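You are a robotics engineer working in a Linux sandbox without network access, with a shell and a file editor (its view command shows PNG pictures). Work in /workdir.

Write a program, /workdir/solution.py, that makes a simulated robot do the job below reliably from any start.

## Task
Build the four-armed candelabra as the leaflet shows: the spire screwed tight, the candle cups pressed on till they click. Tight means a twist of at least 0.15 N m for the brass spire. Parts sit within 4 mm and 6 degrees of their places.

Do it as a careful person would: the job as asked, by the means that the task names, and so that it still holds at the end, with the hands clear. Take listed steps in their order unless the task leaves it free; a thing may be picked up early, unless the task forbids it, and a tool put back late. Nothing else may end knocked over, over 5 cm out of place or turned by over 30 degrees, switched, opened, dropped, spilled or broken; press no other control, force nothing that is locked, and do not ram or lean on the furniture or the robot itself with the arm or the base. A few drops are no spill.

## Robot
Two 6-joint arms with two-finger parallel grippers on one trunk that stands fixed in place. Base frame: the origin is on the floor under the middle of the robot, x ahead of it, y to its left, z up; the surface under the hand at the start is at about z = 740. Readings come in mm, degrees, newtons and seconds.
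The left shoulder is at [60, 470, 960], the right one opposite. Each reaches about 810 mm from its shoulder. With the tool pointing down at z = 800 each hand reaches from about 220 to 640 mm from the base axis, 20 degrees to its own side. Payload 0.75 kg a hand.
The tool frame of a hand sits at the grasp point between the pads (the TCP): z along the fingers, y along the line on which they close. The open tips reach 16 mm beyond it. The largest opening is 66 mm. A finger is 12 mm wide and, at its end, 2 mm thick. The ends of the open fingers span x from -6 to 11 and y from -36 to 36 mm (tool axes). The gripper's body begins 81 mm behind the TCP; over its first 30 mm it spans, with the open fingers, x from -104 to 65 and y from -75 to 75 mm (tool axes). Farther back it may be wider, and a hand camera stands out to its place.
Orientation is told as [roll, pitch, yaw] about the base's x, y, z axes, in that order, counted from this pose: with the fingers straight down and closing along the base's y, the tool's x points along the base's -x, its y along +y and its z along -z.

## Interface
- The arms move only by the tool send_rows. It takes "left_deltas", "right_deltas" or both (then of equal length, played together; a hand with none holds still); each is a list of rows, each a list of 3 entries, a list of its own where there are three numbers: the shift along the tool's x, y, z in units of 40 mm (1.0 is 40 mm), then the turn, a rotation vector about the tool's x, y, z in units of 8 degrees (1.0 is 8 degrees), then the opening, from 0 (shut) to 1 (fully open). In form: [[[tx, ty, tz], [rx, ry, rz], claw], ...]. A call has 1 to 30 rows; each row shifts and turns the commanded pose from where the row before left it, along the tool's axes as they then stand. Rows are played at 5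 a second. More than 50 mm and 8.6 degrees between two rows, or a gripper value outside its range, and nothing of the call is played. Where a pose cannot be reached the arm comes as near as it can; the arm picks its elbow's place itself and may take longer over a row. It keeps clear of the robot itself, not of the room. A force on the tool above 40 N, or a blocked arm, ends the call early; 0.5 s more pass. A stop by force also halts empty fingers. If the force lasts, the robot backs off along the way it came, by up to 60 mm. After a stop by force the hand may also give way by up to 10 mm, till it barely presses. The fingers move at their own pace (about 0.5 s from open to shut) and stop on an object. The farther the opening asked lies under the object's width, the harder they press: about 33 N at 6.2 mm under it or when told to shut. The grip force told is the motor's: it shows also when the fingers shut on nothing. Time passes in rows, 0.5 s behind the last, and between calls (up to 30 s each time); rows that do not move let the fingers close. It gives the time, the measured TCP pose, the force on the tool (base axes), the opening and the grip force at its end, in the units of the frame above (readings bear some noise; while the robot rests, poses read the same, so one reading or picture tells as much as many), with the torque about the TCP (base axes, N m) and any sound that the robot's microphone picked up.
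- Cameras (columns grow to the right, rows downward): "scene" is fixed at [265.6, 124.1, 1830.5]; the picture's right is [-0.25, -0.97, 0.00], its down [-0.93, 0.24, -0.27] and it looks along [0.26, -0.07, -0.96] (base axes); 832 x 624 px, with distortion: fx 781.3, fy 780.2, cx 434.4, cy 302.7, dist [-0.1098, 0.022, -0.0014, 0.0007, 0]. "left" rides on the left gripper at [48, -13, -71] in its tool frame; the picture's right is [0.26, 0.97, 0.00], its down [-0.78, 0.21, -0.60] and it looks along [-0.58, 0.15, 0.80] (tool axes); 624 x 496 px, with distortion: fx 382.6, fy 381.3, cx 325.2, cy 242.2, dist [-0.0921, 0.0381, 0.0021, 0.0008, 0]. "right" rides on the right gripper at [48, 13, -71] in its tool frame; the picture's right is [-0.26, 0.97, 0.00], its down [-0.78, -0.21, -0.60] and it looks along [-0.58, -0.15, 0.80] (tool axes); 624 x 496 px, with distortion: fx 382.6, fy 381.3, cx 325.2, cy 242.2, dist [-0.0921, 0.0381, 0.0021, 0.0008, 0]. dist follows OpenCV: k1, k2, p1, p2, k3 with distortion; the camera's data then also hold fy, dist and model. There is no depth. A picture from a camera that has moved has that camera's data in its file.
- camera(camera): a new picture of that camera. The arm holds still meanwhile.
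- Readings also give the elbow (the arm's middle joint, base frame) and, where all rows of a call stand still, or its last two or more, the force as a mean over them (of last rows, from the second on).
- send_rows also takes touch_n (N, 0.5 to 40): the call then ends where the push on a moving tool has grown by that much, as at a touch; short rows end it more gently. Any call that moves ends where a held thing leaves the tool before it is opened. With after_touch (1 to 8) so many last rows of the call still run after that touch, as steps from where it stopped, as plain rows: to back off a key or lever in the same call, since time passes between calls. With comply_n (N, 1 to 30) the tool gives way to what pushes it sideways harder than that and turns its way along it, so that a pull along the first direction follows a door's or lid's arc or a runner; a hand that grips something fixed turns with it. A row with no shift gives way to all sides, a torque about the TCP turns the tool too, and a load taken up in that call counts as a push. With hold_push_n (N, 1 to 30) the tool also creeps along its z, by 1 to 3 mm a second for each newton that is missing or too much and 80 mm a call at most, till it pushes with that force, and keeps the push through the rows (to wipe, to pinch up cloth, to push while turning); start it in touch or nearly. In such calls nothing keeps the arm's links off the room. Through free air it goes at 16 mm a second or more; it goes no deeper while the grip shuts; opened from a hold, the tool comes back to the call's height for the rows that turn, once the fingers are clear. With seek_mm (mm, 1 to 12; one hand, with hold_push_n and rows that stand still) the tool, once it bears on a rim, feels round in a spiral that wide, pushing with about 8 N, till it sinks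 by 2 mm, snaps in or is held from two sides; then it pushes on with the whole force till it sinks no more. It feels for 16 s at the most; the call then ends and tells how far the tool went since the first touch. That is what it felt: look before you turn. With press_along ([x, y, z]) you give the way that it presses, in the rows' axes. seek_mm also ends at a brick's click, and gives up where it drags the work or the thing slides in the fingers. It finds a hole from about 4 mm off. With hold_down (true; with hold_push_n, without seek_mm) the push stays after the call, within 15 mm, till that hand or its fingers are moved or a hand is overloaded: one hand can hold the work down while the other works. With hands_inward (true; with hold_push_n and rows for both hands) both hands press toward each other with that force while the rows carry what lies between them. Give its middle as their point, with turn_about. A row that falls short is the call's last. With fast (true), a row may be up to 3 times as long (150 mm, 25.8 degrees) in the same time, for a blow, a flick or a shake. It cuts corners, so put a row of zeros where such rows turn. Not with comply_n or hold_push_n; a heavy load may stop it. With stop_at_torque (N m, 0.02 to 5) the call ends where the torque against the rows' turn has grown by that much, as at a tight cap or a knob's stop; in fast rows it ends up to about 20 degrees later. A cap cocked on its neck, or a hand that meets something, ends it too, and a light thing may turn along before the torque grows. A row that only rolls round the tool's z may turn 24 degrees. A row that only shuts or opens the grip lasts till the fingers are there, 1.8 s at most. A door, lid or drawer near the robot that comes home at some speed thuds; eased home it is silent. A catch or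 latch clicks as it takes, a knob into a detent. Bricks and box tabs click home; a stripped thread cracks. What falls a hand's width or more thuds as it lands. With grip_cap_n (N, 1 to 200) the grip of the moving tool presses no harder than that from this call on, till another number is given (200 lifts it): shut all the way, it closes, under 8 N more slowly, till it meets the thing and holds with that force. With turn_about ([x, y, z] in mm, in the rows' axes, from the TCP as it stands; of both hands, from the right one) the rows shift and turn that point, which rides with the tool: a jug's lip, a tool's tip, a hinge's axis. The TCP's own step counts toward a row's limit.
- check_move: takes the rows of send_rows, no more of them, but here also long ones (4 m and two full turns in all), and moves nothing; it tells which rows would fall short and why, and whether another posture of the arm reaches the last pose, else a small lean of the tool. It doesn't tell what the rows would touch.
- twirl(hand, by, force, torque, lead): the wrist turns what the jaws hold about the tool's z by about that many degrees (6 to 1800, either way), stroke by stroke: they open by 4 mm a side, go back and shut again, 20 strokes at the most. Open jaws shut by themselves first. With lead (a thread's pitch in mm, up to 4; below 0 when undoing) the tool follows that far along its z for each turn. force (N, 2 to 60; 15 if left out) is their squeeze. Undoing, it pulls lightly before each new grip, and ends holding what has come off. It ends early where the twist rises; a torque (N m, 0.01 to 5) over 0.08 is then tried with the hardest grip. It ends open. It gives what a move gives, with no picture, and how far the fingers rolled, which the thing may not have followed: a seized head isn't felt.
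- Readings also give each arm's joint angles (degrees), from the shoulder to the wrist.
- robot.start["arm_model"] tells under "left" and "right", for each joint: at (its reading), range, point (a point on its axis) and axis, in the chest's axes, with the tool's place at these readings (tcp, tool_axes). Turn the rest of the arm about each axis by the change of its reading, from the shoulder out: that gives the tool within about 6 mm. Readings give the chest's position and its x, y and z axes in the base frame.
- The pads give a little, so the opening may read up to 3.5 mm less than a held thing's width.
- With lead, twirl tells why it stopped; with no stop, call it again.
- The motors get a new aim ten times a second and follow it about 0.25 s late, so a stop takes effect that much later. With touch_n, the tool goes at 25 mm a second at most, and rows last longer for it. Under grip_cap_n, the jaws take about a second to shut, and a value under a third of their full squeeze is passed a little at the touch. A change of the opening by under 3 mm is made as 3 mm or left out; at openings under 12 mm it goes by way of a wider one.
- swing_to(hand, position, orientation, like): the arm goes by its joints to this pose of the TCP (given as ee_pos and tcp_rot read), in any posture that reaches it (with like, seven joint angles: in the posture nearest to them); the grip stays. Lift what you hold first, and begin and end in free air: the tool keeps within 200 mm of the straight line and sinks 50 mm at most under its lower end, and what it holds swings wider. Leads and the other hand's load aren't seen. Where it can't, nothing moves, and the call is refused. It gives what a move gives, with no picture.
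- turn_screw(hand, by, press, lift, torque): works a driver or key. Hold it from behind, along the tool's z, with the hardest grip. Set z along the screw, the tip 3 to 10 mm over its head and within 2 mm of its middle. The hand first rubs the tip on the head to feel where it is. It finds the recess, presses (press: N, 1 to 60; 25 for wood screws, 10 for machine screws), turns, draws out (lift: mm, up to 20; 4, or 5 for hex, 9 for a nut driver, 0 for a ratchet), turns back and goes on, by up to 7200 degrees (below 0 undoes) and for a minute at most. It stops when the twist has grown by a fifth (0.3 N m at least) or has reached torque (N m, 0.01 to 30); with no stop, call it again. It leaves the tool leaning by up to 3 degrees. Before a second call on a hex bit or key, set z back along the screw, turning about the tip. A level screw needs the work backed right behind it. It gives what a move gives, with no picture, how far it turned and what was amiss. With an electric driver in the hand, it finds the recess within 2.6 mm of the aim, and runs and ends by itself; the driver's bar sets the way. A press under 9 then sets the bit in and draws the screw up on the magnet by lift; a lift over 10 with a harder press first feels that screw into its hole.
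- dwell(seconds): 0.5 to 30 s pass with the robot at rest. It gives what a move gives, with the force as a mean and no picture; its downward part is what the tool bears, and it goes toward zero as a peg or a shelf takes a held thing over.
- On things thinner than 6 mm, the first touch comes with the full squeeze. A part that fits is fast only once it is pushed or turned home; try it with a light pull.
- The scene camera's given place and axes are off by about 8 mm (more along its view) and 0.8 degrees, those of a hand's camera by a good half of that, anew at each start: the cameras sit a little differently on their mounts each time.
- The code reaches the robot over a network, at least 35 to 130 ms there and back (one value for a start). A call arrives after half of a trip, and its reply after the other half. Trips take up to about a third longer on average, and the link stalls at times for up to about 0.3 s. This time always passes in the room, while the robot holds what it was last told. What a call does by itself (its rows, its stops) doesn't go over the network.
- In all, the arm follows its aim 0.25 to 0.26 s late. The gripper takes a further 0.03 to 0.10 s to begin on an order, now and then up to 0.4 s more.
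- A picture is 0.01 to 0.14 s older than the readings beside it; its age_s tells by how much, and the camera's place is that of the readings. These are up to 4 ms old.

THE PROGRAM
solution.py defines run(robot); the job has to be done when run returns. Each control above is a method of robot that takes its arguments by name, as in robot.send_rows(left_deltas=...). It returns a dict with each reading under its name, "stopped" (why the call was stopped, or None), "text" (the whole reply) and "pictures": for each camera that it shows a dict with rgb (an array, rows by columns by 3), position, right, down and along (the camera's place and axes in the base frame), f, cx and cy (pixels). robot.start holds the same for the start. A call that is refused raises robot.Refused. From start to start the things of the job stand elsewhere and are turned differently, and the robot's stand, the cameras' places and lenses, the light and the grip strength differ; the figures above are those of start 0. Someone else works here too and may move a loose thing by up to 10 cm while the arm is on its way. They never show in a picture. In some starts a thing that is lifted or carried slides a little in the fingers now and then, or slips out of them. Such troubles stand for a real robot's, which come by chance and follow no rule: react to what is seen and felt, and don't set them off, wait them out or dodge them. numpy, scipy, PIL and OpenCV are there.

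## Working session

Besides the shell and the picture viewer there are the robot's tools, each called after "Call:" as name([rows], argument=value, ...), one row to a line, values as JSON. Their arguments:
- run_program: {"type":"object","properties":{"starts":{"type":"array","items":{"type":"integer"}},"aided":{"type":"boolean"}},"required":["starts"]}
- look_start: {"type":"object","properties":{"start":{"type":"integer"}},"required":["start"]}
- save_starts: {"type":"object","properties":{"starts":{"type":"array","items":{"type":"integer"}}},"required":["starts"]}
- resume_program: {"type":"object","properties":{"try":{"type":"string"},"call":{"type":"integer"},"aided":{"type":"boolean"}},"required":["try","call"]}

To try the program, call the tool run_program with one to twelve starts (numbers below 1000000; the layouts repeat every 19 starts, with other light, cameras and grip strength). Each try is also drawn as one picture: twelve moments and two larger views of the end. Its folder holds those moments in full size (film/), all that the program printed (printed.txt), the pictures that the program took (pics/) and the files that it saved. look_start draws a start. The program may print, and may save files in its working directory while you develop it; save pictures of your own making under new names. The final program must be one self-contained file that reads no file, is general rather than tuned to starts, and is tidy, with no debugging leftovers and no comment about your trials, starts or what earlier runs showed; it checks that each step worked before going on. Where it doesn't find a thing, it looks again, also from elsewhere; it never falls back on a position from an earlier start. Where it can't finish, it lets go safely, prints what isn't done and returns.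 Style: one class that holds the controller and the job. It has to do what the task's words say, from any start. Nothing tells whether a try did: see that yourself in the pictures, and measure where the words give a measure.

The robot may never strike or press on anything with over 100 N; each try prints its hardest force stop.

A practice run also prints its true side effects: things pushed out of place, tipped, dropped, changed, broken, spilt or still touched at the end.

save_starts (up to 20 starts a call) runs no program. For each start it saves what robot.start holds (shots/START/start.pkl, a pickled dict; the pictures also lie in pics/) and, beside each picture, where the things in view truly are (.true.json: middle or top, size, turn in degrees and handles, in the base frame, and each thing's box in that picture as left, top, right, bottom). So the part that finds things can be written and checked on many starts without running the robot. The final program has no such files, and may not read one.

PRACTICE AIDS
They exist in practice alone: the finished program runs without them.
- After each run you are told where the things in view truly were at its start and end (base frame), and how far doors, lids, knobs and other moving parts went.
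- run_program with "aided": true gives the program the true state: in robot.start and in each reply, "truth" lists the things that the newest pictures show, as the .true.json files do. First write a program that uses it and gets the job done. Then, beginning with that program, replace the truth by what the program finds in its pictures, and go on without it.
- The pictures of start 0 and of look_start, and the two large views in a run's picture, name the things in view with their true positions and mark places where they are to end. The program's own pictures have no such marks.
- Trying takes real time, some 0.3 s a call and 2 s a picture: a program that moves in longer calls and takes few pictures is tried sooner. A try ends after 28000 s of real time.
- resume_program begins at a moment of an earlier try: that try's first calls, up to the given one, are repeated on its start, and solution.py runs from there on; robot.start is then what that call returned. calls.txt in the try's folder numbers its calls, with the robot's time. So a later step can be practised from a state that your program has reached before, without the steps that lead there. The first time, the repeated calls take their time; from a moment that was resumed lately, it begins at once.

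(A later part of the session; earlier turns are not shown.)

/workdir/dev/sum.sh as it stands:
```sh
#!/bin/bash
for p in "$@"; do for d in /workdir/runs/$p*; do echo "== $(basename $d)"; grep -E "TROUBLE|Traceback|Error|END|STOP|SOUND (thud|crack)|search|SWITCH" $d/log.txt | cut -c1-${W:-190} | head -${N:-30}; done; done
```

```bash
cd /workdir && cat src/m_ctl.py
```

```text
# ---------------------------------------------------------------- the controller and the job

PARK = rad([0, -20, 100, 0, 80, 0])
SURVEY = rad([[21, -6, 103, 10, 92, 12], [-16, -18, 131, 78, 62, 68], [-8, 9, 90, 64, 40, 105],
              [10, 42, 39, 42, 84, 101], [43, 23, 74, 23, 40, 59], [35, 43, 29, -21, 81, -92],
              [44, 32, 49, -44, 104, -92], [76, 18, 84, -64, 77, -117], [65, 0, 114, -74, 86, -46]])
# Per arm: joint offsets, wrist backlash, then the camera's shift and turn on its mount.
ARM_SPREAD = np.r_[rad([2, 1.5, 1.5, 3, 2, 2, 0.15, 0.15]), [5.0] * 3, rad([0.4] * 3)]
SCENE_SPREAD = np.r_[[12.0] * 3, rad([1.0] * 3)]
# A joint rests off its command by sag (per N m of load) and, against its motion, by friction.
SAG = rad([0, 0.17, 0.15, 0.5, 0.7, 0.5])
COMPLIANCE = rad([0.72, 0.3, 0.28, 1.0, 1.2, 3.0])
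FRICTION, LOAD_FRICTION = rad([0.26, 0.10, 0.13, 0.08, 0.08, 0.15]), rad([0, 0.096, 0.096, 0, 0, 0])
# How far a held part may be from where it is thought to be, along and about the tool's axes.
GRIP_SPREAD = np.array([2, 0.5, 2, 0.04, 0.12, 0.04])
# How much is in doubt about where things are, and how many steps may pass without a part being built in.
NOTHING, SOMETHING, EVERYTHING, PATIENCE = 0, 1, 2, 30


class Trouble(Exception):
    """A step did not work out."""


class CandelabraBuilder:
    """Controls the two arms and builds the candelabra."""

    def __init__(self, robot):
        self.robot, self.reply = robot, robot.start
        self.arms = {}
        for hand in HANDS:
            q = read_joints(self.reply, hand)
            mount = invert(read_pose(self.reply, hand)) @ told_camera_pose(robot.start["pictures"][hand])
            self.arms[hand] = SimpleNamespace(
                q=q, command=q - SAG * gravity_torque(hand, q), mount=mount, errors=np.zeros(len(ARM_SPREAD)),
                lag=np.zeros((2, 6)), usual_lag=np.zeros((2, 6)), rows=np.inf, opening=OPEN, held=None, grip=None, load=0.0)
        self.scene_errors = np.zeros(6)
        self.casts, self.sample_views = dict.fromkeys(HANDS + ("scene",), (0.0, 0.0)), {}
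        self.tray = self.leaflet = self.rack = self.site = self.pending = None
        self.furniture, self.parts, self.built = [], [], []
        self.doubt, self.patience, self.faults = NOTHING, PATIENCE, []
        self.chance = np.random.default_rng(0)

    # ------------------------------------------------------------ readings

    def call(self, control, **arguments):
        self.reply = getattr(self.robot, control)(**arguments)
        self.listen(self.reply)
        for hand, arm in self.arms.items():
            arm.q = read_joints(self.reply, hand)
        return self.reply

    def listen(self, reply):
        """A click tells that the cup in the hand has gone home."""
        for arm in self.arms.values():
            if arm.held and arm.held.kind == "cup" and any(sound in str(reply.get("heard")) for sound in ("snap", "click")):
                arm.held.fast = True
        return reply

    def joint_error(self, hand, q, errors=None):
        """By how much the links lie off the motors' angles q."""
        errors = self.arms[hand].errors if errors is None else errors
        play = np.tanh(gravity_torque(hand, q) / 0.05) * np.r_[0, 0, 0, errors[6:8], 0]
        return errors[:6] + play

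    def joints(self, hand):
        return self.arms[hand].q + self.joint_error(hand, self.arms[hand].q)

    def tool(self, hand):
        return forward(hand, self.joints(hand))

    def mount(self, hand, errors=None):
        arm = self.arms[hand]
        return nudged(arm.mount, (arm.errors if errors is None else errors)[8:])

    def gap(self, hand):
        return self.reply[hand + "_finger_gap"]

    def snap(self, camera):
        """A new picture with its calibrated camera."""
        picture = self.listen(self.robot.camera(camera=camera))["pictures"][camera]
        lens = np.array([[picture["f"], 0, picture["cx"]], [0, picture["fy"], picture["cy"]], [0, 0, 1.0]])
        told = told_camera_pose(picture)
        if camera in HANDS:
            arm = self.arms[camera]
            crept = inverse(camera, told @ invert(arm.mount))
            arm.q = crept if np.abs(crept - arm.q).max() < rad(2) else arm.q
        view = SimpleNamespace(camera=camera, rgb=picture["rgb"], lens=lens, dist=np.array(picture["dist"], float), told=told,
                               motors={h: self.arms[h].q for h in HANDS}, gaps={h: self.gap(h) for h in HANDS}, maps=[])
        self.sample_views[camera] = view
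        return self.locate(view)

    def locate(self, view):
        view.joints = {h: q + self.joint_error(h, q) for h, q in view.motors.items()}
        view.tools = {h: forward(h, q) for h, q in view.joints.items()}
        view.pose = (nudged(view.told, self.scene_errors) if view.camera == "scene"
                     else view.tools[view.camera] @ self.mount(view.camera))
        view.cast = self.casts[view.camera]
        view.blocks = [b for h in HANDS for b in arm_blocks(h, view.joints[h], view.gaps[h])[:2 if h == view.camera else 8]]
        return view

    # ------------------------------------------------------------ motion

    def rest_error(self, hand, q, rising):
        """Where joints come to rest, from their command, after rising or falling to q."""
        torque, lag = gravity_torque(hand, q, self.arms[hand].load), self.arms[hand].lag
        friction = FRICTION + LOAD_FRICTION * np.abs(torque)
        return SAG * torque + np.where(rising, lag[1] - friction, lag[0] + friction)

    def rows_to(self, hand, commands):
        """Rows that take the commanded pose through these joint commands."""
        arm, rows = self.arms[hand], []
        for goal in commands:
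            start, whole = arm.command, step_between(forward(hand, arm.command), forward(hand, goal))
            pieces = int(max(norm(whole[:3]) / 46, norm(whole[3:]) / rad(8.2))) + 1
            poses = forward(hand, np.linspace(start, goal, pieces + 1))
            for a, b in zip(poses, poses[1:]):
                step = step_between(np.eye(4), invert(a) @ b)
                rows.append([(step[:3] / 40).tolist(), (step[3:] / rad(8)).tolist(), arm.opening / OPEN])
            arm.command = goal
        return rows

    def play(self, hand, rows, **options):
        """Plays rows. After a stop the command is taken anew from where the arm stands."""
        arm = self.arms[hand]
        arm.rows += len(rows)
        for first in range(0, len(rows), 30):
            stopped = self.call("send_rows", **{hand + "_deltas": rows[first:first + 30]}, **options)["stopped"]
            if stopped:
                arm.command = arm.q - SAG * gravity_torque(hand, arm.q, arm.load)
                arm.rows = self.arms[OTHER[hand]].rows = np.inf
                return stopped
        return None

    def anchor(self, hand):
        """Makes the robot's commanded pose the one reckoned here again, after a stop or after many rows."""
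        arm = self.arms[hand]
        if arm.rows > 80 and not arm.held and np.minimum(arm.command - JOINT_MIN, JOINT_MAX - arm.command).min() > rad(8):
            tool = forward(hand, arm.command)
            angles = Rotation.from_matrix(tool[:3, :3] @ FINGERS_DOWN).as_euler("xyz", degrees=True)
            with suppress(self.robot.Refused):
                reply = self.call("swing_to", hand=hand, position=tool[:3, 3].tolist(), orientation=angles.tolist(),
                                  like=np.insert(np.degrees(arm.command), 2, 0).tolist())
                arm.rows = np.inf if reply["stopped"] else 0

    def follow(self, hand, path, free=True, opening=None):
        """Takes the links through these joint angles, each joint led by its friction, and the fingers then to the opening."""
        arm = self.arms[hand]
        path = np.atleast_2d(path)
        path = path - self.joint_error(hand, path)
        at, error, commands = arm.q, arm.q - arm.command, []
        driven, rising = np.zeros(6, bool), np.zeros(6, bool)
        far = np.abs(path - arm.q).max(0) > rad(6)
        arm.lag = np.where(far, arm.usual_lag, arm.lag)
        for q in path:
            moves = np.abs(q - at) > rad([0.015, 0.015, 0.02, 0.05, 0.04, 0.12])
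            rising, driven = np.where(moves, q > at, rising), driven | moves
            error, at = np.where(driven, self.rest_error(hand, q, rising), error), np.where(moves, q, at)
            commands.append(at - error)
        rows = self.rows_to(hand, commands)
        arm.opening = opening or arm.opening
        stopped = self.play(hand, rows + self.rows_to(hand, commands[-1:] * 2))
        if free and not stopped:
            surprise = np.where(driven, np.clip(arm.q - at, -rad(0.8), rad(0.8)), 0)
            side = (rising.astype(int), np.arange(6))
            arm.lag[side] += 0.5 * surprise
            arm.usual_lag[side] += 0.3 * far * (arm.lag[side] - arm.usual_lag[side])
        return stopped

    def glide(self, hand, goal, pace=12.0, free=True):
        """Moves the tool along a straight line, by pace mm a row."""
        start = self.tool(hand)
        step = step_between(start, goal)
        count = int(max(norm(step[:3]) / pace, norm(step[3:]) / rad(5))) + 1
        path = inverse(hand, np.array([nudged(start, step * i / count) for i in range(1, count + 1)]))
        if not np.isfinite(path).all() or np.abs(np.diff(path, axis=0, prepend=[self.joints(hand)])).max() > 0.6:
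            raise Trouble("a straight move is out of reach")
        return self.follow(hand, path, free)

    def relax(self, hand):
        """Takes the strain off the joints, so that the arm neither creeps nor springs away."""
        arm = self.arms[hand]
        neutral = (self.rest_error(hand, arm.q, True) + self.rest_error(hand, arm.q, False)) / 2
        self.play(hand, self.rows_to(hand, [arm.q - neutral]))

    def push(self, hand, tool, force):
        """Sets the command so far beyond this pose of the tool that the fingertips press there with this force (N, base axes)."""
        q = inverse(hand, tool)
        q -= self.joint_error(hand, q)
        torque = jacobian(hand, q)[:3].T @ force / 1000
        rising, falling = self.rest_error(hand, q, True), self.rest_error(hand, q, False)
        command = q - (rising + falling + (rising - falling) * np.tanh(torque / 0.3)) / 2 + COMPLIANCE * torque
        return self.play(hand, self.rows_to(hand, [*np.linspace(self.arms[hand].command, command, 4)[1:], command, command]))

    def roll(self, hand, angle, pace=23.0, **options):
        """Rolls the tool round its z till the last joint has this angle, by pace degrees a row."""
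        arm = self.arms[hand]
        change = np.degrees(angle - SIDE[hand] * arm.command[5])
        count = int(abs(change) / pace) + 1
        arm.command = np.r_[arm.command[:5], SIDE[hand] * angle]
        rows = [[[0, 0, 0], [0, 0, by / 8], arm.opening / OPEN] for by in [change / count] * count + [0, 0]]
        return self.play(hand, rows, **options)

    def settle(self, hand, goal, within=1.0, tries=3):
        """Corrects the tool till it is that near to the goal; returns how near it came."""
        for attempt in range(tries + 1):
            step = step_between(self.tool(hand), goal)
            miss = max(norm(step[:3]), 40 * norm(step[3:]))
            if miss < within or attempt == tries or self.glide(hand, goal):
                return miss

    def sweep(self, hand, corners):
        """Goes by the joints through these postures, easing in and out. An empty hand opens at the end."""
        self.anchor(hand)
        route = np.vstack([self.joints(hand), corners])
        fine = np.concatenate([np.linspace(a, b, 40, endpoint=False) for a, b in zip(route, route[1:])] + [route[-1:]])
        poses = forward(hand, fine)
        steps = np.array([step_between(a, b) for a, b in zip(poses, poses[1:])])
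        cost = np.max([norm(steps[:, :3]) / 42, norm(steps[:, 3:]) / rad(7.8),
                       np.abs(np.diff(fine, axis=0)).max(1) / rad(9)], 0)
        along = np.r_[0, np.cumsum(cost + 1e-9)]
        ease = min(0.45, along[-1] / 3)
        marks = np.r_[np.linspace(ease, along[-1] - ease, int(along[-1] - 2 * ease) + 2), along[-1]]
        path = np.column_stack([np.interp(marks, along, fine[:, j]) for j in range(6)])
        return self.follow(hand, path, opening=None if self.arms[hand].held else OPEN)

    # ------------------------------------------------------------ calibration

    def calibrate(self, views):
        """Finds the joints' offsets and the cameras' true places from marks that the views share."""
        size = len(ARM_SPREAD)
        share = {"left": slice(0, size), "right": slice(size, 2 * size), "scene": slice(2 * size, None)}

        def camera_at(view, errors):
            if view.camera == "scene":
                return nudged(view.told, errors)
            hand, q = view.camera, view.motors[view.camera]
            return forward(hand, q + self.joint_error(hand, q, errors)) @ self.mount(hand, errors)

        result = adjust_bundle(views, lambda errors: np.array([camera_at(v, errors[share[v.camera]]) for v in views]),
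                               np.r_[ARM_SPREAD, ARM_SPREAD, SCENE_SPREAD])
        for hand in HANDS:
            self.arms[hand].errors = result.errors[share[hand]]
        self.scene_errors = result.errors[share["scene"]]
        self.casts = {camera: colour_cast([v for v in views if v.camera == camera]) for camera in share}
        for view in views:
            self.locate(view)
        return result
```

```bash
cd /workdir && cat src/f_room.py src/c_shape.py
```

```text
# ---------------------------------------------------------------- room to move

FAR, FIELD_CELL, GRAZE = 30.0, 1.5, 1.5
PEG = solid([turned([4, 0, 4, 13, 0, 13])])
STAND = [((-400, -900, 0), (205, 900, 800)), ((-400, -360, 0), (100, 360, 2000)),
         ((-50, 360, 0), (170, 580, 1000)), ((-50, -580, 0), (170, -360, 1000))]


def distance_to_shape(shape, pose, points):
    if not hasattr(shape, "field"):
        shape.corner = shape.skin[:, :3].min(0) - FAR - 2
        cells = np.rint((shape.skin[:, :3] - shape.corner) / FIELD_CELL).astype(int)
        empty = np.ones(cells.max(0) + int(FAR / FIELD_CELL) + 2, bool)
        empty[tuple(cells.T)] = False
        shape.field = np.minimum(ndimage.distance_transform_edt(empty, FIELD_CELL), FAR).astype(np.float32)
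    cells = np.rint((carry(invert(pose), points) - shape.corner) / FIELD_CELL).astype(int)
    return shape.field.ravel()[np.ravel_multi_index(np.moveaxis(cells, -1, 0), shape.field.shape, mode="clip")]


def distance_to_box(frame, low, high, points):
    local = carry(invert(frame), points)
    beyond = np.maximum(low - local, local - high)
    return norm(np.maximum(beyond, 0)) + np.minimum(beyond.max(-1), 0)


def distances(room, points):
    """How far points lie from the room's boxes, shapes and robot blocks; FAR at the most."""
    flat = points.reshape(-1, 3)
    out, (x, y, z) = np.full(len(flat), FAR), flat.T.copy()
    lowest, highest = flat.min(0), flat.max(0)
    for low, high, measure in room:
        if (low < highest).all() and (high > lowest).all():
            near = np.flatnonzero((z < high[2]) & (z > low[2]) & (x > low[0]) & (x < high[0]) & (y > low[1]) & (y < high[1]))
            if len(near):
                out[near] = np.minimum(out[near], measure(flat[near]))
    return out.reshape(points.shape[:-1])


def obstacle(corners, measure):
    return corners.min(0) - FAR, corners.max(0) + FAR, measure


def shape_obstacle(shape, pose):
    return obstacle(carry(pose, shape.cloud[:, :3]), partial(distance_to_shape, shape, pose))


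def box_obstacle(frame, low, high):
    return obstacle(carry(frame, lattice(*zip(low, high))), partial(distance_to_box, frame, np.array(low), np.array(high)))


def block_obstacle(shape, pose):
    def measure(points):
        return (carry(invert(pose), points) @ shape.planes[:, :3].T + shape.planes[:, 3]).max(1) - 8
    return obstacle(carry(pose, shape.corners), measure)


def furniture(tray, leaflet):
    boxes = [(tray, (-900, -1500, -300), (900, 1500, -GRAZE)), (tray, (*-TRAY_HALF, -9), (*TRAY_HALF, FELT - GRAZE)),
             (leaflet @ turn(1, rad(30)), (-2, -228, -10), (150, 228, 305))] + [(np.eye(4), *box) for box in STAND]
    return [box_obstacle(*box) for box in boxes] + [shape_obstacle(PEG, tray @ shift(x, y, FELT)) for x, y, _, _ in PEGS]


def hand_probes(tip_spacing, spacing):
    """Points on the shut hand: place, how each follows the opening, and the room that it needs."""
    finger = FINGERS[0].surface
    finger = np.vstack([thinned(finger[finger[:, 2] > -6], tip_spacing), thinned(finger[finger[:, 2] <= -6], spacing / 2)])
    body = thinned(np.vstack([b.surface for b in GRIPPER]), spacing)
    need = np.interp(finger[:, 2], [-60, -10, 10], [6, 2.5, 0.7])
    return np.vstack([np.c_[finger * [1, side, 1], np.full(len(finger), side / 2), need] for side in (1, -1)]
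                     + [np.c_[body, np.tile([0, 9], (len(body), 1))]])


HAND_PROBES, COARSE_PROBES = hand_probes(3.5, 17), hand_probes(9, 24)
HAND_CORNERS = np.insert(np.vstack([carry(pose, b.corners) for b, pose in hand_blocks(np.eye(4), 20)]), 3, 1, axis=1)
FOREARM_PROBES = thinned(FOREARM_BLOCK.surface[FOREARM_BLOCK.surface[:, 0] > -220], 26)


def hand_points(tool, gap, probes=HAND_PROBES):
    return carry(tool, probes[:, :3] + np.outer(probes[:, 3], [0, gap, 0]))


def spare_room(room, hand, q, gap, probes=HAND_PROBES, load=None):
    """By how much an arm, and the points that it carries, have more room than they need, at each posture."""
    _, wrist, tool = links(hand, q)
    points = [hand_points(tool, gap, probes), carry(wrist, FOREARM_PROBES)] + ([] if load is None else [carry(tool, load)])
    need = np.r_[probes[:, 4], np.full(len(FOREARM_PROBES), 12), np.zeros(0 if load is None else len(load))]
    return (distances(room, np.concatenate(points, -2)) - need).min(-1)


# ---------------------------------------------------------------- grasps

# Where a part may be taken: a place, the width there, the fingers' headings and skews in degrees, and a merit.
EVERY_WAY, SKEWED = range(0, 360, 15), range(-75, 91, 15)
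GRIP_SITES = dict(
    foot=[((0, 0, 48), 7, [0], [0], 0), ((0, 0, 60), 7, [0], [0], -0.3)],
    stem=[((0, 0, 27), 37.4, [0], [0], 0), ((0, 0, 58), 20, [0], [0], -0.8)],
    hub=[((0, 0, 33), 24.8, [0, 22, 45, 68], [0], 0), ((0, 0, 25), 24.8, [45], [0], 0),
         ((SOCKET, 0, 17), 18.8, range(0, 360, 30), [0], -0.8)],
    knop=[((0, 0, 17), 28.6, [0], [0], 0)],
    spire=[((0, 0, 8), 22.4, [0], [0], 0), ((0, 0, 12), 22.4, [0], [0], 0), ((0, 0, 26.5), 18.6, [0], [0], -0.1)],
    arm=[((0, 0, 7), 13, EVERY_WAY, [0], 0), ((0, 0, 15), 13, EVERY_WAY, [0], 0), ((PIN, 0, 14), 13.6, EVERY_WAY, [0], -0.9)],
    pan=[((0, 0, 8.7), 48.2, [0], [0], 0)],
    cup=[((0, 0, 21), 25, [0], [0], 0), ((0, 0, 29), 25, [0], [0], 0), ((0, 0, 3), 17.6, [0], [0], -0.8)])
# Grasps that are only good enough to fetch a part from an awkward place.
ROUGH_SITES = dict(
    foot=[], pan=[], hub=[((0, 0, 20), 40, [0, 45], [90], 0)],
    stem=[((0, 0, z), width, [0], SKEWED[2:9], 0) for z, width in ((24, 38), (32, 38), (57, 24))],
    knop=[((0, 0, 17), 34, [0], SKEWED, 0)],
    spire=[((0, 0, z), width, [0], SKEWED[1:10], 0) for z, width in ((5, 24), (9, 24), (26, 19), (38, 8))]
    + [((0, 0, 29), 58, [0], [80, 85, 90, 95, 100], -0.5)],
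    arm=[((x, 0, z), width, [75, 90, 105, 255, 270, 285], [skew, -skew], merit) for x, z, width, skew, merit in (
        (0, -12, 8, 0, 0), (0, 20, 13, 0, 0), (PIN, 12, 14, 0, 0), (PIN, 33, 7, 0, -0.5), (31, 4.5, 7, 25, -0.5),
        (17, 18, 7, 90, -0.5), (52, -15, 7, 90, -0.5))],
    cup=[((0, 0, z), width, [0], SKEWED, 0) for z, width in ((5, 20), (19, 38), (23, 32), (28, 32))])
PAD_MIDDLE = 3.0


def pinch(points, tool, opening):
    """Where fingers that close from this opening meet the points: the width, its middle and both contact patches."""
    x, y, z = carry(invert(tool), points).T
    low, high, slant = (np.interp(z, FINGER_SLICES[::-1, 0], FINGER_SLICES[::-1, i]) for i in (1, 2, 3))
    between = (z < 15.5) & (x > low) & (x < high) & (np.abs(y) - slant < opening / 2)
    if not between.any():
        return 0, 0, []
    x, y, z, slant = x[between], y[between], z[between], slant[between]
    ends = [np.max(side * y - slant) for side in (1, -1)]
    return sum(ends), (ends[0] - ends[1]) / 2, [np.c_[x, z][side * y - slant > end - 0.6] for side, end in zip((1, -1), ends)]


@cache
def grasps(kind, rough=False):
    """The ways to hold a part: the tool's pose on it, the width, the opening beforehand, a merit and a leeway."""
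    shape, found = SHAPES[kind], []
    points, back = thinned(shape.skin, 1.3)[:, :3], shift(0, 0, -np.arange(0, 40, 8.0))
    depths, offside, spares = ([8, 12, 14.5], 0.4, [12, 7]) if rough else ([2, 6, 9, 12], 0, [16, 11, 8])
    for place, width, headings, skews, merit in GRIP_SITES[kind] * (kind != "arm" or not rough) + ROUGH_SITES[kind] * rough:
        near = points[norm(points - place) < 50]
        for heading, skew, tilt, depth in lattice(headings, skews, range(0, 170, 10), depths):
            for roll in (0, 180):
                tool = shift(*place) @ turn(2, rad(heading)) @ turn(0, rad(skew)) @ turn(1, rad(180 + tilt)) @ turn(2, rad(roll))
                tool = tool @ shift(-PAD_MIDDLE * (kind != "spire" or tilt > 0), 0, -depth)
                gap, middle, patches = pinch(near, tool, width + 12)
                if abs(middle) > 0.7 + 10 * offside or not 0.9 * width - 1 - 20 * offside < gap < width + 7:
                    continue
                tool, contact = tool @ shift(0, middle * rough, 0), np.vstack(patches)
                askew, outermost = norm(patches[0].mean(0) - patches[1].mean(0)), max(p[:, 1].mean() for p in patches)
                if askew > max(3, offside * gap) or not -14 < outermost < 13 + 2 * rough:
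                    continue
                for opening in np.minimum(gap + np.array(spares), OPEN):
                    if distance_to_shape(shape, np.eye(4), hand_points(tool @ back, opening, COARSE_PROBES)).min() > 2.2:
                        shallow = np.interp(outermost, [-14, -4, 6, 9, 12, 15], [0.5, 0, 0, 0.25, 1.2, 2.5])
                        firm = 0.1 * min(norm(contact.std(0)), 4) - 3 * rough * askew / gap
                        found.append((tool, gap, opening, merit + firm - shallow + (opening - gap) / 25, 2.0 * rough))
                        break
    return found


def grasp_table(found):
    return SimpleNamespace(**dict(zip(("tools", "widths", "openings", "merits", "leeways"), map(np.array, zip(*found)))))


def symmetries(kind):
    return turn(2, np.arange(0, 2 * np.pi - 1e-6, 2 * np.pi / (SHAPES[kind].folds or 36)))


def nearest_like(kind, pose, other):
    """Among the poses at which a part looks as at this one, the nearest to the other."""
    folds, between = SHAPES[kind].folds, invert(pose) @ other
    angle = np.arctan2(between[1, 0] - between[0, 1], between[0, 0] + between[1, 1])
    return pose @ turn(2, np.round(angle * folds / (2 * np.pi)) * 2 * np.pi / folds if folds else angle)


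# The leans, in degrees, at which a part rests on a flat top.
RESTS = dict(foot=[0], stem=[0, 90], hub=[0], knop=[0, 90], spire=[0, 95], arm=[90, -90], pan=[0], cup=[0, 78])
WAITING_PLACES = [(290, 120), (290, -170), (330, 290), (330, -300), (470, 0)]
MASS = dict(foot=0.6, stem=0.3, hub=0.35, knop=0.12, spire=0.08, arm=0.09, pan=0.05, cup=0.06)
STROKE, TIGHT, THREAD, PITCH, SPIRE_OPENING = rad(160), 0.15, 6.0, 1.0, 38.0
HOVER, LIFT, REGRASP, MOUTH_RANGE, PECK, PUSHING_GAP = 48.0, 40.0, 2.0, 48.0, 6.0, 4.0
JOINT_LEVERS = np.array([600.0, 600.0, 450.0, 200.0, 220.0, 120.0])


def remoteness(kind, pose):
    """How far a pose is from the shoulder on whose side of the tray parts of this kind mostly lie."""
    return norm(pose[:3, 3] - shoulder("left" if kind == "arm" else "right"))


# How high a part stays before it is screwed or pressed home.
PROUD = dict(spire=THREAD, cup=5.0)
# How each part sits on its host, and how far it slides on.
SEATS = dict(stem=("foot", shift(0, 0, 34)[None], 152), hub=("foot", shift(0, 0, 100)[None], 86),
             knop=("foot", shift(0, 0, 140)[None], 46), spire=("foot", shift(0, 0, 174)[None], 12),
             arm=("hub", QUARTERS @ shift(SOCKET, 0, 26.7), TENON), pan=("arm", shift(PIN, 0, 24.6)[None], 20.8),
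             cup=("arm", shift(PIN, 0, 34.6)[None], 10.8))


# ---------------------------------------------------------------- shapes of the parts

GRAIN = 0.9


def lattice(*axes):
    return np.stack(np.meshgrid(*axes, indexing="ij"), -1).reshape(-1, len(axes))


def skin(rings, square=False, grain=GRAIN):
    """Surface points and normals of rings: centre (3), axis (3), radius, radial and axial normal."""
    count = 4 * (1.7 * rings[:, 6] / grain + 1).astype(int)
    angle = np.concatenate([2 * np.pi * (np.arange(n) + 0.5) / n for n in count])[:, None]
    rings = np.repeat(rings, count, 0)
    spoke = out = np.cos(angle) * np.cross([0, 1, 0], rings[:, 3:6]) + np.sin(angle) * [0, 1, 0]
    if square:
        spoke = spoke / np.abs(spoke).max(1, keepdims=True)
        out = np.trunc(spoke)
    return rings[:, :3] + rings[:, 6:7] * spoke, rings[:, 7:8] * out + rings[:, 8:9] * rings[:, 3:6]


def turned(profile, at=(0, 0, 0), square=False):
    """A round or square solid from its outline (radius, height, radius, ...), from the bottom up."""
    def rings_of(places, normals):
        return np.c_[np.outer(places[:, 1], UP) + at, np.tile(UP, (len(places), 1)), places[:, 0], normals]

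    profile = np.reshape(profile, (-1, 2)).astype(float)
    sides = np.diff(profile, axis=0)
    outward = unit(sides) @ [[0, -1], [1, 0]]
    count = (norm(sides) / GRAIN).astype(int) + 1
    places = np.concatenate([np.linspace(a, a + d, 2 * n + 1)[1::2] for a, d, n in zip(profile, sides, count)])
    rings = rings_of(places, np.repeat(outward, count, 0))
    convex = np.sum(sides[1:] * outward[:-1], 1) < 0
    corners, before = skin(rings_of(profile[1:-1], outward[:-1])[convex], square)
    creases = [np.c_[corners, before, skin(rings_of(profile[1:-1], outward[1:])[convex], square)[1]]]
    walls = rings[rings[:, 7] > 0.2]
    for x, y in [(1, 1), (1, -1), (-1, 1), (-1, -1)] * square:
        faces = [np.outer(walls[:, 7], way) + np.outer(walls[:, 8], UP) for way in ([x, 0, 0], [0, y, 0])]
        creases.append(np.hstack([walls[:, :3] + np.outer(walls[:, 6], [x, y, 0])] + faces))
    return SimpleNamespace(skin=np.hstack(skin(rings, square)), creases=np.vstack(creases),
                           rings=walls[:0] if square else walls)


def tube(path, radius):
    """A bent rod through these (x, z) points."""
    path = np.insert(np.reshape(path, (-1, 2)), 1, 0, axis=1).astype(float)
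    along = np.r_[0, np.cumsum(norm(np.diff(path, axis=0)))]
    curve, marks = CubicSpline(along, path), np.arange(0, along[-1], GRAIN)
    rings = np.c_[curve(marks), unit(curve(marks, 1)), np.tile([radius, 1, 0], (len(marks), 1))]
    return SimpleNamespace(skin=np.hstack(skin(rings)), creases=np.zeros((0, 9)), rings=rings)


def bar(low, high, grain=GRAIN):
    """A box between two corners."""
    points = lattice(*[np.linspace(a, b, int((b - a) / grain) + 2) for a, b in zip(low, high)])
    out = (points == high).astype(float) - (points == low)
    faces = np.abs(out).sum(1)
    edges = out[faces == 2]
    first = edges * (np.abs(edges).cumsum(1) == 1)
    return SimpleNamespace(skin=np.c_[points, unit(out)][faces > 0], rings=np.zeros((0, 9)),
                           creases=np.c_[points[faces == 2], first, edges - first])


def moved(piece, pose):
    def move(table):
        turned_columns = [table[:, i:i + 3] @ pose[:3, :3].T for i in range(3, min(table.shape[1], 9), 3)]
        return np.hstack([carry(pose, table[:, :3])] + turned_columns)
    return SimpleNamespace(skin=move(piece.skin), creases=move(piece.creases),
                           rings=np.c_[move(piece.rings[:, :6]), piece.rings[:, 6:]])


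def cropped(piece, centre, radius):
    return SimpleNamespace(**{key: table[norm(table[:, :3] - centre) < radius] for key, table in vars(piece).items()})


def thinned(points, spacing):
    return points[np.sort(np.unique(np.floor(points[:, :3] / spacing) @ [1e8, 1e4, 1], return_index=True)[1])]


def solid(pieces, folds=1, rod=False):
    """Joins pieces. It looks the same after so many turns about z (0: round), and may have the steel rod on z.

    The core lies just under the skin and tells what the solid hides."""
    shape = SimpleNamespace(**{key: np.vstack([getattr(p, key) for p in pieces]) for key in ("skin", "creases", "rings")},
                            folds=folds, rod=rod)
    shape.core = thinned(shape.skin[:, :3] - 1.3 * shape.skin[:, 3:], 0.9).astype(np.float32)
    shape.cloud, shape.screen = thinned(shape.skin, 2.5), thinned(shape.core, 2.0)
    shape.inner = (shape.cloud[:, :3] - 2 * shape.cloud[:, 3:])[::len(shape.cloud) // 120 + 1]
    low, high = shape.cloud[:, :3].min(0), shape.cloud[:, :3].max(0)
    shape.middle = (low + high) / 2
    shape.reach = norm(shape.cloud[:, :3] - shape.middle).max()
    return shape
```

```bash
cd /workdir && W=210 N=24 bash dev/sum.sh 033_start21 033_start22 033_start23 033_start25 033_start28 033_start29 033_start31 033_start35 | grep -v "search" 
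```

```text
== 033_start21
[95]   held stem gap 34.7 moved 4.1 sup 0.36/54 max 0.51 SWITCH 0.51/48 [ 0.6 -0.5 -1.8][ 0.8  4.7 -1.2]
[106] TROUBLE the hub is not where it was | advance fetch take take refit refit lose
[237]   held spire gap 22.4 moved 3.7 sup 0.28/104 max 0.36 SWITCH 0.36/103 [ 0.3  0.  -2.2][-0.2 -3.3  1.4]
[327]    STOP send_rows stopped in row 3 (left hand): the torque grew by the amount asked; the commanded pose is now the measured one
[590]   held arm gap 12.9 moved 13.6 sup 0.21/72 max 0.26 SWITCH 0.26/76 [ 1.1  1.4 -2.3][-0.4  9.6 -3.9]
[630]    STOP send_rows stopped in row 10 (right hand): the held thing left the tool; the commanded pose is now the measured one
[630]    SOUND thud
[630] TROUBLE the pan has slipped out | advance deliver install put_on travel go moved lose
[760] TROUBLE the pan has been pushed to a better place | advance fetch free_up shove shove lose
[805]   held pan gap 44.0 moved 9.3 sup 0.39/141 max 0.50 SWITCH 0.50/149 [-6.1  1.8 -3.2][13.8 -3.4 -0.5]
[810]   held pan gap 44.0 moved 3.8 sup 0.46/136 max 0.60 SWITCH 0.60/138 [ 0.3  0.8 -1.1][ 9.3  2.6 -6.9]
[812]    STOP send_rows stopped in row 6 (right hand): the held thing left the tool; the commanded pose is now the measured one
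[812] TROUBLE the pan has slipped out | advance deliver put_aside set_down set_down moved lose
[843] TROUBLE the pan has been pushed to a better place | advance fetch free_up shove shove lose
[887]    STOP send_rows stopped in row 3 (right hand): the held thing left the tool; the commanded pose is now the measured one
[887] TROUBLE the pan has slipped out | advance fetch free_up lift moved lose
[887] END built 12 faults [] t=3228 cpu=226
== 033_start22
[70] TROUBLE the arm has shifted in the fingers | advance put_aside set_down set_down put_on enter enter sight sight check_slip
[356]    STOP send_rows stopped in row 4 (left hand): the torque grew by the amount asked; the commanded pose is now the measured one
[633] TROUBLE the arm does not go on | advance deliver set_down set_down put_on
[891] TROUBLE the cup does not go on | advance deliver install put_on
[966] TROUBLE the cup does not go on | advance deliver install put_on
[1027] TROUBLE the cup does not go on | advance deliver install put_on
[1079] TROUBLE the cup does not go on | advance deliver install put_on
[1079] END built 13 faults [] t=3512 cpu=226
== 033_start23
[309]    STOP send_rows stopped in row 4 (left hand): the torque grew by the amount asked; the commanded pose is now the measured one
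[564] TROUBLE the arm has shifted in the fingers | advance deliver install put_on enter enter sight sight check_slip
[570] TROUBLE the arm has shifted in the fingers | advance deliver install put_on enter enter sight sight check_slip
[575] TROUBLE the arm has shifted in the fingers | advance deliver set_down set_down put_on enter enter sight sight check_slip
[655] TROUBLE the arm has shifted in the fingers | advance deliver install put_on enter enter sight sight check_slip
[660] TROUBLE the arm has shifted in the fingers | advance deliver install put_on enter enter sight sight check_slip
[661]    STOP send_rows stopped in row 8 (left hand): the force on the tool passed its limit at 40 N (the readings are from after the stop); the commanded pose is now the measured one
[661] TROUBLE the left arm was stopped: stopped in row 8 (left hand): the force on the tool passed its limit at 40 N (the readings are from after the stop); the commanded pose is now the measured one | advance 
[661] END built 7 faults [] t=2421 cpu=132
== 033_start25
[179] TROUBLE the spire has been pushed to a better place | advance fetch free_up shove shove lose
[222]   held spire gap 22.7 moved 7.5 sup 0.25/104 max 0.34 SWITCH 0.34/105 [ 3.7 -0.5 -5.9][-1.9  1.5 -0.7]
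[332]    STOP send_rows stopped in row 4 (left hand): the torque grew by the amount asked; the commanded pose is now the measured one
[507] TROUBLE the arm has shifted in the fingers | advance deliver set_down set_down put_on enter enter sight sight check_slip
[553]   held arm gap 13.0 moved 23.6 sup 0.17/111 max 0.23 SWITCH 0.23/114 [-1.5 -0.   5. ][-3.2 15.2 -1.8]
[568]   held arm gap 13.0 moved 21.1 sup 0.11/88 max 0.21 SWITCH 0.17/101 [ 4.5 -0.5  3.8][-4.  17.1 -0.1]
[569] TROUBLE the arm has shifted in the fingers | advance deliver install put_on enter enter sight sight check_slip
[574]   held arm gap 13.0 moved 28.1 sup 0.19/162 max 0.30 SWITCH 0.30/167 [-1.3 -0.3 -4.3][  5.1 -21.5   2.4]
[575] TROUBLE the arm has shifted in the fingers | advance deliver install put_on enter enter sight sight check_slip
[646] TROUBLE the pan was missed by the fingers | advance fetch take take close_on close_on lose
[673]    STOP send_rows stopped in row 8 (right hand): the held thing left the tool; the commanded pose is now the measured one
[673] TROUBLE the pan has slipped out | advance fetch lift moved lose
[673] END built 10 faults [] t=2345 cpu=135
== 033_start28
[303]    STOP send_rows stopped in row 26 (left hand): the torque grew by the amount asked; the commanded pose is now the measured one
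[543]   held arm gap 14.7 moved 3.5 sup 0.32/41 max 0.40 SWITCH 0.40/67 [ 1.7  0.  -2.5][0.5 2.3 3.1]
[874] END built 17 faults [] t=3435 cpu=168
== 033_start29
[330]    STOP send_rows stopped in row 30 (right hand): the torque grew by the amount asked; the commanded pose is now the measured one
[454]   held arm gap 14.5 moved 3.6 sup 0.25/112 max 0.31 SWITCH 0.31/112 [ 1.8 -0.8 -2.4][ 1.4 -1.4  1.5]
[500] TROUBLE the arm has shifted in the fingers | advance deliver install put_on enter enter sight sight check_slip
[600] TROUBLE the arm has shifted in the fingers | advance deliver install put_on enter enter sight sight check_slip
[1104] END built 17 faults [] t=3620 cpu=219
== 033_start31
[364]    STOP send_rows stopped in row 4 (left hand): the torque grew by the amount asked; the commanded pose is now the measured one
[415]    STOP send_rows stopped in row 3 (left hand): the torque grew by the amount asked; the commanded pose is now the measured one
[748]    STOP send_rows stopped in row 5 (left hand): the held thing left the tool; the commanded pose is now the measured one
[748] TROUBLE the arm has slipped out | advance fetch lift moved lose
[809]   held arm gap 16.5 moved 16.2 sup 0.18/128 max 0.26 SWITCH 0.26/132 [5.  0.8 5.7][-5.5 -6.3  0.2]
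[812]   held arm gap 16.5 moved 17.7 sup 0.14/303 max 0.31 SWITCH 0.31/304 [3.4 1.2 9. ][-4.4 -5.6  0.7]
[924]   held pan gap 45.1 moved 1.8 sup 0.29/257 max 0.41 SWITCH 0.41/266 [-0.3 -0.2  0.7][-0.2 -2.6 -2.8]
[945]   held pan gap 42.1 moved 7.1 sup 0.31/141 max 0.44 SWITCH 0.44/144 [-0.3  0.3 -4.6][-5.8  0.3 -3.8]
[947]   held pan gap 42.1 moved 6.9 sup 0.23/265 max 0.34 SWITCH 0.34/269 [ 0.4 -0.1 -4.4][-5.3  0.6 -4.9]
[1016]    STOP send_rows stopped in row 6 (right hand): the held thing left the tool; the commanded pose is now the measured one
[1016] TROUBLE the cup has slipped out | advance deliver install put_on travel go moved lose
[1121]    STOP send_rows stopped in row 5 (right hand): the held thing left the tool; the commanded pose is now the measured one
[1121] TROUBLE the cup has slipped out | advance deliver install put_on travel go moved lose
[1175] END built 17 faults [] t=3782 cpu=286
== 033_start35
[144] TROUBLE the hub is not where it was | advance fetch take take refit refit lose
[373]    STOP send_rows stopped in row 7 (left hand): the torque grew by the amount asked; the commanded pose is now the measured one
[890]   held cup gap 25.7 moved 12.0 sup 0.08/260 max 0.36 SWITCH 0.36/256 [-5.6  0.1 -4.8][ -2.1 -11.2   0. ]
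[891] TROUBLE the cup has shifted in the fingers | advance deliver install put_on enter enter sight sight check_slip
[979] TROUBLE the cup does not go on | advance deliver install put_on
[1039]   held cup gap 25.4 moved 2.8 sup 0.29/207 max 0.37 SWITCH 0.37/264 [ 1.  -0.4 -0.4][ 3.5  3.2 -0. ]
[1094] TROUBLE the cup has shifted in the fingers | advance deliver install put_on enter enter sight sight check_slip
[1151] END built 17 faults [] t=4141 cpu=244
```

```bash
cd /workdir && awk -F'[][]' '$2>=520 && $2<=680' runs/033_start23/log.txt | cut -c1-230
```

```text
[520]   held arm gap 14.2 moved 1.8 sup 0.28/194 max 0.29  [-0.1 -0.  -0.1][ 1.2 -0.1  0.5]
[520]   HOME [-0.1  0.6 -1.1]
[520]   let go gap 14.2
[525]   work sup 0.29 0.29 n 390  [-0.1  0.2  0.1][0.1 0.  0.2] slack [-0.   1.3  1.1]
[525]   SEATED arm 1.1 sup 0.28/379 fill 0.99 [ 0.4  0.5 -1.1][-0.4  1.2 -1. ]
[525] take arm [521. 270. 781.] left tilt 8 10 w 16.1 score -0.2 seat t=1758
[531]   refit arm [0.69, 0.7, 0.84] [-0.4 -0.   0.2][-0.2  0.  -0.1] low 12.2
[534]   gripped 14.0
[536]   held arm gap 14.0 moved 2.0 sup 0.37/43 max 0.37  [ 0.9  0.2 -0.5][0.5 1.7 0. ]
[540]   held arm gap 13.9 moved 1.6 sup 0.39/171 max 0.40  [-0.5  0.1  1.1][1.3 0.4 0.4]
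[540]   work sup 0.27 0.25 n 289  [ 0.2 -0.2 -0.4][ 0.1  0.  -0.3] slack [-0.6  0.8  1.1]
[540]   sight seat 0.22/255 [-0.2  0.2  0. ][0.1 0.1 0. ] held 0.38/257 [-0.2  0.2  0.5][0.3 0.1 0. ] at [-0.5  1.3  8.4]
[545]   held arm gap 13.9 moved 0.6 sup 0.39/170 max 0.39  [-0.1  0.1  0.3][0.3 0.  0.4]
[545]   work sup 0.26 0.26 n 286  [-0.3  0.1 -0.4][ 0.   0.  -0.2] slack [-0.7  1.3  0.7]
[545]   sight seat 0.20/249 [ 0.1  0.4 -0.1][0.1 0.2 0. ] held 0.38/259 [-0.  0. -0.][-0.1 -0.   0. ] at [-0.3  0.9  3.7]
[548]   held arm gap 13.9 moved 0.6 sup 0.38/168 max 0.38  [-0.1  0.   0.3][ 0.2  0.3 -0.2]
[548]   work sup 0.25 0.27 n 285  [-0.2  0.  -0.1][ 0.   0.  -0.1] slack [-0.7  1.4  0.6]
[548]   sight seat 0.18/250 [ 0.2  0.6 -0.1][ 0.1  0.2 -0. ] held 0.37/253 [-0.  0.  0.][-0.2 -0.1 -0.1] at [ 0.1  0.6 -5.1]
[548]   ENTERED
[557]   slide 22.0 [ 0.1  0.6 16.9] [ 0.3  0.5 12. ] [ 0.9  0.8 10.6] [1.4 0.3 9.4] [2.1 2.7 7.9] [1.8 1.5 7.7] [1.4 1.8 8.9] [1.  1.8 9. ] [ 0.8  2.1 10.3] [ 0.8 -0.2  9.6]
[559]   held arm gap 13.9 moved 1.0 sup 0.33/167 max 0.33  [-0.3  0.   0.1][0.5 0.4 0.6]
[559]   NOT HOME [ 0.3  1.  10.1]
[559]   WITHDRAW 34.0
[563]   held arm gap 13.9 moved 12.7 sup 0.32/156 max 0.33  [ 0.6 -0.1  0.1][-2.   7.5  3.8]
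[563]   WITHDRAW 38.0
[564] TROUBLE the arm has shifted in the fingers | advance deliver install put_on enter enter sight sight check_slip
[569]   held arm gap 14.0 moved 9.5 sup 0.35/167 max 0.35  [ 0.5  0.1 -0.1][0.  7.2 1. ]
[569]   WITHDRAW 38.0
[570] TROUBLE the arm has shifted in the fingers | advance deliver install put_on enter enter sight sight check_slip
[570]   set down [520. 169. 781.] 8
[574]   held arm gap 14.2 moved 10.9 sup 0.42/185 max 0.42  [ 1.   0.3 -0.4][-0.3  8.1  1.1]
[574]   WITHDRAW 38.0
[575] TROUBLE the arm has shifted in the fingers | advance deliver set_down set_down put_on enter enter sight sight check_slip
[575]   set down [520. 169. 781.] 16
[579]   held arm gap 14.2 moved 0.6 sup 0.39/181 max 0.39  [ 0.2  0.2 -0.3][-0.4  0.2  0.1]
[579]   work sup 0.38 0.39 n 440  [-1.   0.7  0. ][ 0.  -0.1 -0. ] slack [-0.9  1.1  0.4]
[579]   sight seat 0.37/374 [ 0.  -0.1 -0.1][0.1 0.3 0. ] held 0.40/278 [ 0.1  0.1 -0.3][-0.2  0.   0.2] at [ 0.1  1.6 13.3]
[582]   held arm gap 14.2 moved 0.5 sup 0.37/184 max 0.37  [-0.  0.  0.][-0.1  0.1 -0.3]
[582]   work sup 0.39 0.39 n 426  [0.2 0.2 0.1][ 0. -0. -0.] slack [-0.8  1.5  0.6]
[582]   sight seat 0.35/351 [-0.   0.  -0.2][-0.   0.2  0.1] held 0.38/280 [ 0.   0.  -0.1][ 0.2 -0.1  0.3] at [-0.4  0.   5.3]
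[585]   held arm gap 14.2 moved 4.7 sup 0.40/177 max 0.40  [-0.5 -0.  -0. ][ 0.2 -3.2 -0.9]
[585]   work sup 0.39 0.39 n 411  [ 0.2 -0.2  0.1][ 0.1 -0.  -0. ] slack [-0.6  1.1  0.8]
[585]   sight seat 0.31/315 [-0.1  0.  -0.4][-0.2  0.2  0. ] held 0.40/273 [ 0.1 -0.1 -0.3][-0.3  0.  -0.3] at [-0.8  0.5  0.7]
[585]   WITHDRAW 27.0
[588]   held arm gap 14.0 moved 0.6 sup 0.39/181 max 0.40  [-0.1 -0.2  0. ][-0.3  0.  -0.4]
[588]   work sup 0.38 0.38 n 426  [-0.3  0.1 -0.1][ 0.  -0.1  0.1] slack [-0.7  1.4  0.6]
[588]   sight seat 0.35/344 [ 0.1 -0.  -0. ][-0.   0.2 -0. ] held 0.41/269 [ 0.1 -0.  -0.2][ 0.  -0.1  0.3] at [-0.9  0.7  8.3]
[593]   held arm gap 14.0 moved 0.7 sup 0.40/175 max 0.40  [-0.1 -0.1  0.1][-0.2  0.  -0.5]
[593]   work sup 0.39 0.39 n 412  [0.  0.2 0. ][ 0.1 -0.1 -0. ] slack [-1.   1.3  0.5]
[593]   sight seat 0.37/340 [ 0.1  0.  -0.1][-0.1  0.3  0.1] held 0.40/266 [ 0.2 -0.  -0.3][-0.1 -0.   0.1] at [-1.7  1.   7.5]
[598]   held arm gap 14.0 moved 0.3 sup 0.42/177 max 0.42  [-0.1 -0.1  0.2][-0.1 -0.  -0.1]
[598]   work sup 0.38 0.39 n 417  [-0.1 -0.   0.1][ 0.1 -0.1 -0.1] slack [-0.8  1.1  0.7]
[598]   sight seat 0.36/338 [ 0.  -0.  -0.2][-0.1  0.3  0.1] held 0.41/269 [ 0.1 -0.  -0.2][ 0.1 -0.1  0.3] at [-0.8 -0.2  6.5]
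[603]   held arm gap 14.0 moved 0.8 sup 0.44/168 max 0.44  [-0.2 -0.   0.4][ 0.   0.1 -0.5]
[603]   work sup 0.39 0.39 n 400  [-0.1 -0.4  0.2][ 0.1 -0.1  0.1] slack [-1.   1.   0.8]
[603]   sight seat 0.30/290 [ 0.1 -0.  -0.4][-0.2  0.2 -0.1] held 0.44/253 [ 0.2  0.1 -0.4][ 0.1 -0.1  0.1] at [ 0.7 -1.1 -6.5]
[603]   ENTERED
[606]   slide 22.0 [ 0.7 -1.1 15.5] [0.1 0.3 9.2] [0.  0.4 4.9] [ 0.  -0.  -0.9]
[608]   held arm gap 14.2 moved 0.3 sup 0.47/152 max 0.47  [-0.1  0.1  0.2][ 0.2  0.1 -0. ]
[608]   HOME [-0.6 -0.1 -0.7]
[608]   let go gap 14.2
[611] take arm [519. 170. 780.] left tilt 10 10 w 15.8 score -0.2 seat t=2148
[617]   refit arm [0.7, 0.67, 0.88] [-0.2  0.2 -0.6][-0.6 -3.  -0.1] low 12.4
[619]   refit arm [0.7, 0.71, 0.84] [-0.2  0.2  0.1][-0.   0.2 -0.1] low 12.5
[623]   gripped 14.0
[625]   held arm gap 14.0 moved 1.8 sup 0.37/42 max 0.37  [ 0.6  0.2 -0.5][0.5 1.7 0. ]
[629]   held arm gap 13.9 moved 1.7 sup 0.40/172 max 0.40  [-0.5  0.1  1.2][1.3 0.7 0.7]
[629]   work sup 0.05 0.19 n 331 PUSHED [-3.6 -9.  -0.7][0.1 0.1 0.8] slack [-0.5  0.7  1.3]
[629]   sight seat 0.19/242 [ 0.4 -1.   0.7][-0.2  0.2 -0. ] held 0.39/258 [-0.3  0.1  0.8][0.9 0.2 0.2] at [-7.5  7.1 11.7]
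[634]   held arm gap 13.9 moved 0.6 sup 0.38/172 max 0.39  [0.  0.  0.1][0.1 0.1 0.4]
[634]   work sup 0.22 0.27 n 328 PUSHED [-0.5 -0.4  0.2][ 0.1 -0.  -2.9] slack [-0.6  1.6  0.2]
[634]   sight seat 0.23/234 [-0.2  0.3  0.3][-0.   0.5 -0.3] held 0.39/258 [-0.   0.1  0.1][-0.2 -0.1 -0. ] at [-0.3  1.8  5.6]
[638]   held arm gap 13.9 moved 0.4 sup 0.37/167 max 0.37  [-0.   0.  -0.1][-0.2 -0.  -0.2]
[638]   work sup 0.27 0.26 n 320  [0.2 0.2 0.5][ 0.1 -0.  -0.2] slack [-0.4  1.5  0.3]
[638]   sight seat 0.24/229 [0.  0.4 0.3][ 0.1  0.5 -0.1] held 0.38/251 [ 0.1  0.  -0.1][-0.2  0.  -0.1] at [-0.3  1.  -6. ]
[638]   ENTERED
[648]   slide 22.0 [-0.3  1.  16. ] [2.5 2.3 8.6] [3.8 3.3 4.8] [3.9 3.7 4.7] [3.5 3.6 5.3] [3.9 4.5 4.8] [3.3 4.  5.6] [2.2 5.2 8.4] [2.  3.6 8. ] [ 1.2  4.7 10.5] [1.1 1.5 9.8]
[650]   held arm gap 13.9 moved 1.6 sup 0.37/167 max 0.37  [-0.5  0.  -0.2][ 0.4 -0.6  0.7]
[650]   NOT HOME [-0.4  2.3 11. ]
[650]   WITHDRAW 34.0
[654]   held arm gap 13.9 moved 13.1 sup 0.32/161 max 0.32  [ 0.3 -0.1  0.7][-1.7  8.3  2.3]
[654]   WITHDRAW 38.0
[655] TROUBLE the arm has shifted in the fingers | advance deliver install put_on enter enter sight sight check_slip
[659]   held arm gap 14.0 moved 9.8 sup 0.35/167 max 0.35  [ 0.3 -0.  -0.1][-0.2  7.4  0.9]
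[659]   WITHDRAW 38.0
[660] TROUBLE the arm has shifted in the fingers | advance deliver install put_on enter enter sight sight check_slip
[660]   set down [518. 170. 781.] 8
[661]    STOP send_rows stopped in row 8 (left hand): the force on the tool passed its limit at 40 N (the readings are from after the stop); the commanded pose is now the measured one
[661] TROUBLE the left arm was stopped: stopped in row 8 (left hand): the force on the tool passed its limit at 40 N (the readings are from after the stop); the commanded pose is now the measured one | advance deliver set_down set
[661] END built 7 faults [] t=2421 cpu=132
```

```bash
cd /workdir && cat dev/figs.py; ls runs/033_start23/fig | sed -n '1,200p' | tr '\n' ' '; python3 dev/figs.py 033_start23 0548_ 0563_ 0569_ 0638_ 0654_ 0659_
```

```text
import sys,glob,cv2,numpy as np
run=sys.argv[1]; pats=sys.argv[2:] or ['']
fs=sorted(f for f in glob.glob(f'/workdir/runs/{run}*/fig/*.jpg') if any(p in f.split('/')[-1] for p in pats))
ims=[cv2.imread(f) for f in fs]; rows=[]; cur=[]; W=1650
for im in ims:
    if sum(i.shape[1] for i in cur)+im.shape[1]>W: rows.append(cur); cur=[]
    cur.append(im)
rows.append(cur); rows=[np.hstack(r) for r in rows]; W=max(r.shape[1] for r in rows)
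cv2.imwrite('/workdir/view/f.png',np.vstack([np.pad(r,((0,0),(0,W-r.shape[1]),(0,0))) for r in rows])); print(len(fs))
0049_001_refit_foot.jpg 0052_002_refit_foot.jpg 0070_003_refit_stem.jpg 0076_004_held_stem.jpg 0081_005_sight_stem.jpg 0086_006_sight_stem.jpg 0090_007_sight_stem.jpg 0103_008_seated_stem.jpg 0109_009_refit_hub.jpg 0115_010_held_hub.jpg 0119_011_sight_hub.jpg 0124_012_sight_hub.jpg 0137_013_seated_hub.jpg 0143_014_refit_knop.jpg 0149_015_held_knop.jpg 0154_016_sight_knop.jpg 0159_017_sight_knop.jpg 0164_018_sight_knop.jpg 0174_019_seated_knop.jpg 0180_020_refit_spire.jpg 0185_021_held_spire.jpg 0187_022_held_spire.jpg 0197_023_refit_spire.jpg 0199_024_refit_spire.jpg 0204_025_held_spire.jpg 0206_026_held_spire.jpg 0216_027_refit_spire.jpg 0218_028_refit_spire.jpg 0223_029_held_spire.jpg 0227_030_sight_spire.jpg 0230_031_sight_spire.jpg 0236_032_sight_spire.jpg 0455_033_seated_spire.jpg 0458_034_seated_spire.jpg 0463_035_refit_arm.jpg 0465_036_refit_arm.jpg 0471_037_held_arm.jpg 0477_038_sight_arm.jpg 0480_039_sight_arm.jpg 0483_040_sight_arm.jpg 0492_041_seated_arm.jpg 0498_042_refit_arm.jpg 0504_043_held_arm.jpg 0509_044_sight_arm.jpg 0513_045_sight_arm.jpg 0516_046_sight_arm.jpg 0525_047_seated_arm.jpg 0531_048_refit_arm.jpg 0536_049_held_arm.jpg 0540_050_sight_arm.jpg 0545_051_sight_arm.jpg 0548_052_sight_arm.jpg 0563_053_held_arm.jpg 0569_054_held_arm.jpg 0574_055_held_arm.jpg 0579_056_sight_arm.jpg 0582_057_sight_arm.jpg 0585_058_held_arm.jpg 0585_059_sight_arm.jpg 0588_060_sight_arm.jpg 0593_061_sight_arm.jpg 0598_062_sight_arm.jpg 0603_063_sight_arm.jpg 0617_064_refit_arm.jpg 0619_065_refit_arm.jpg 0625_066_held_arm.jpg 0629_067_sight_arm.jpg 0634_068_sight_arm.jpg 0638_069_sight_arm.jpg 0654_070_held_arm.jpg 0659_071_held_arm.jpg 6
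```

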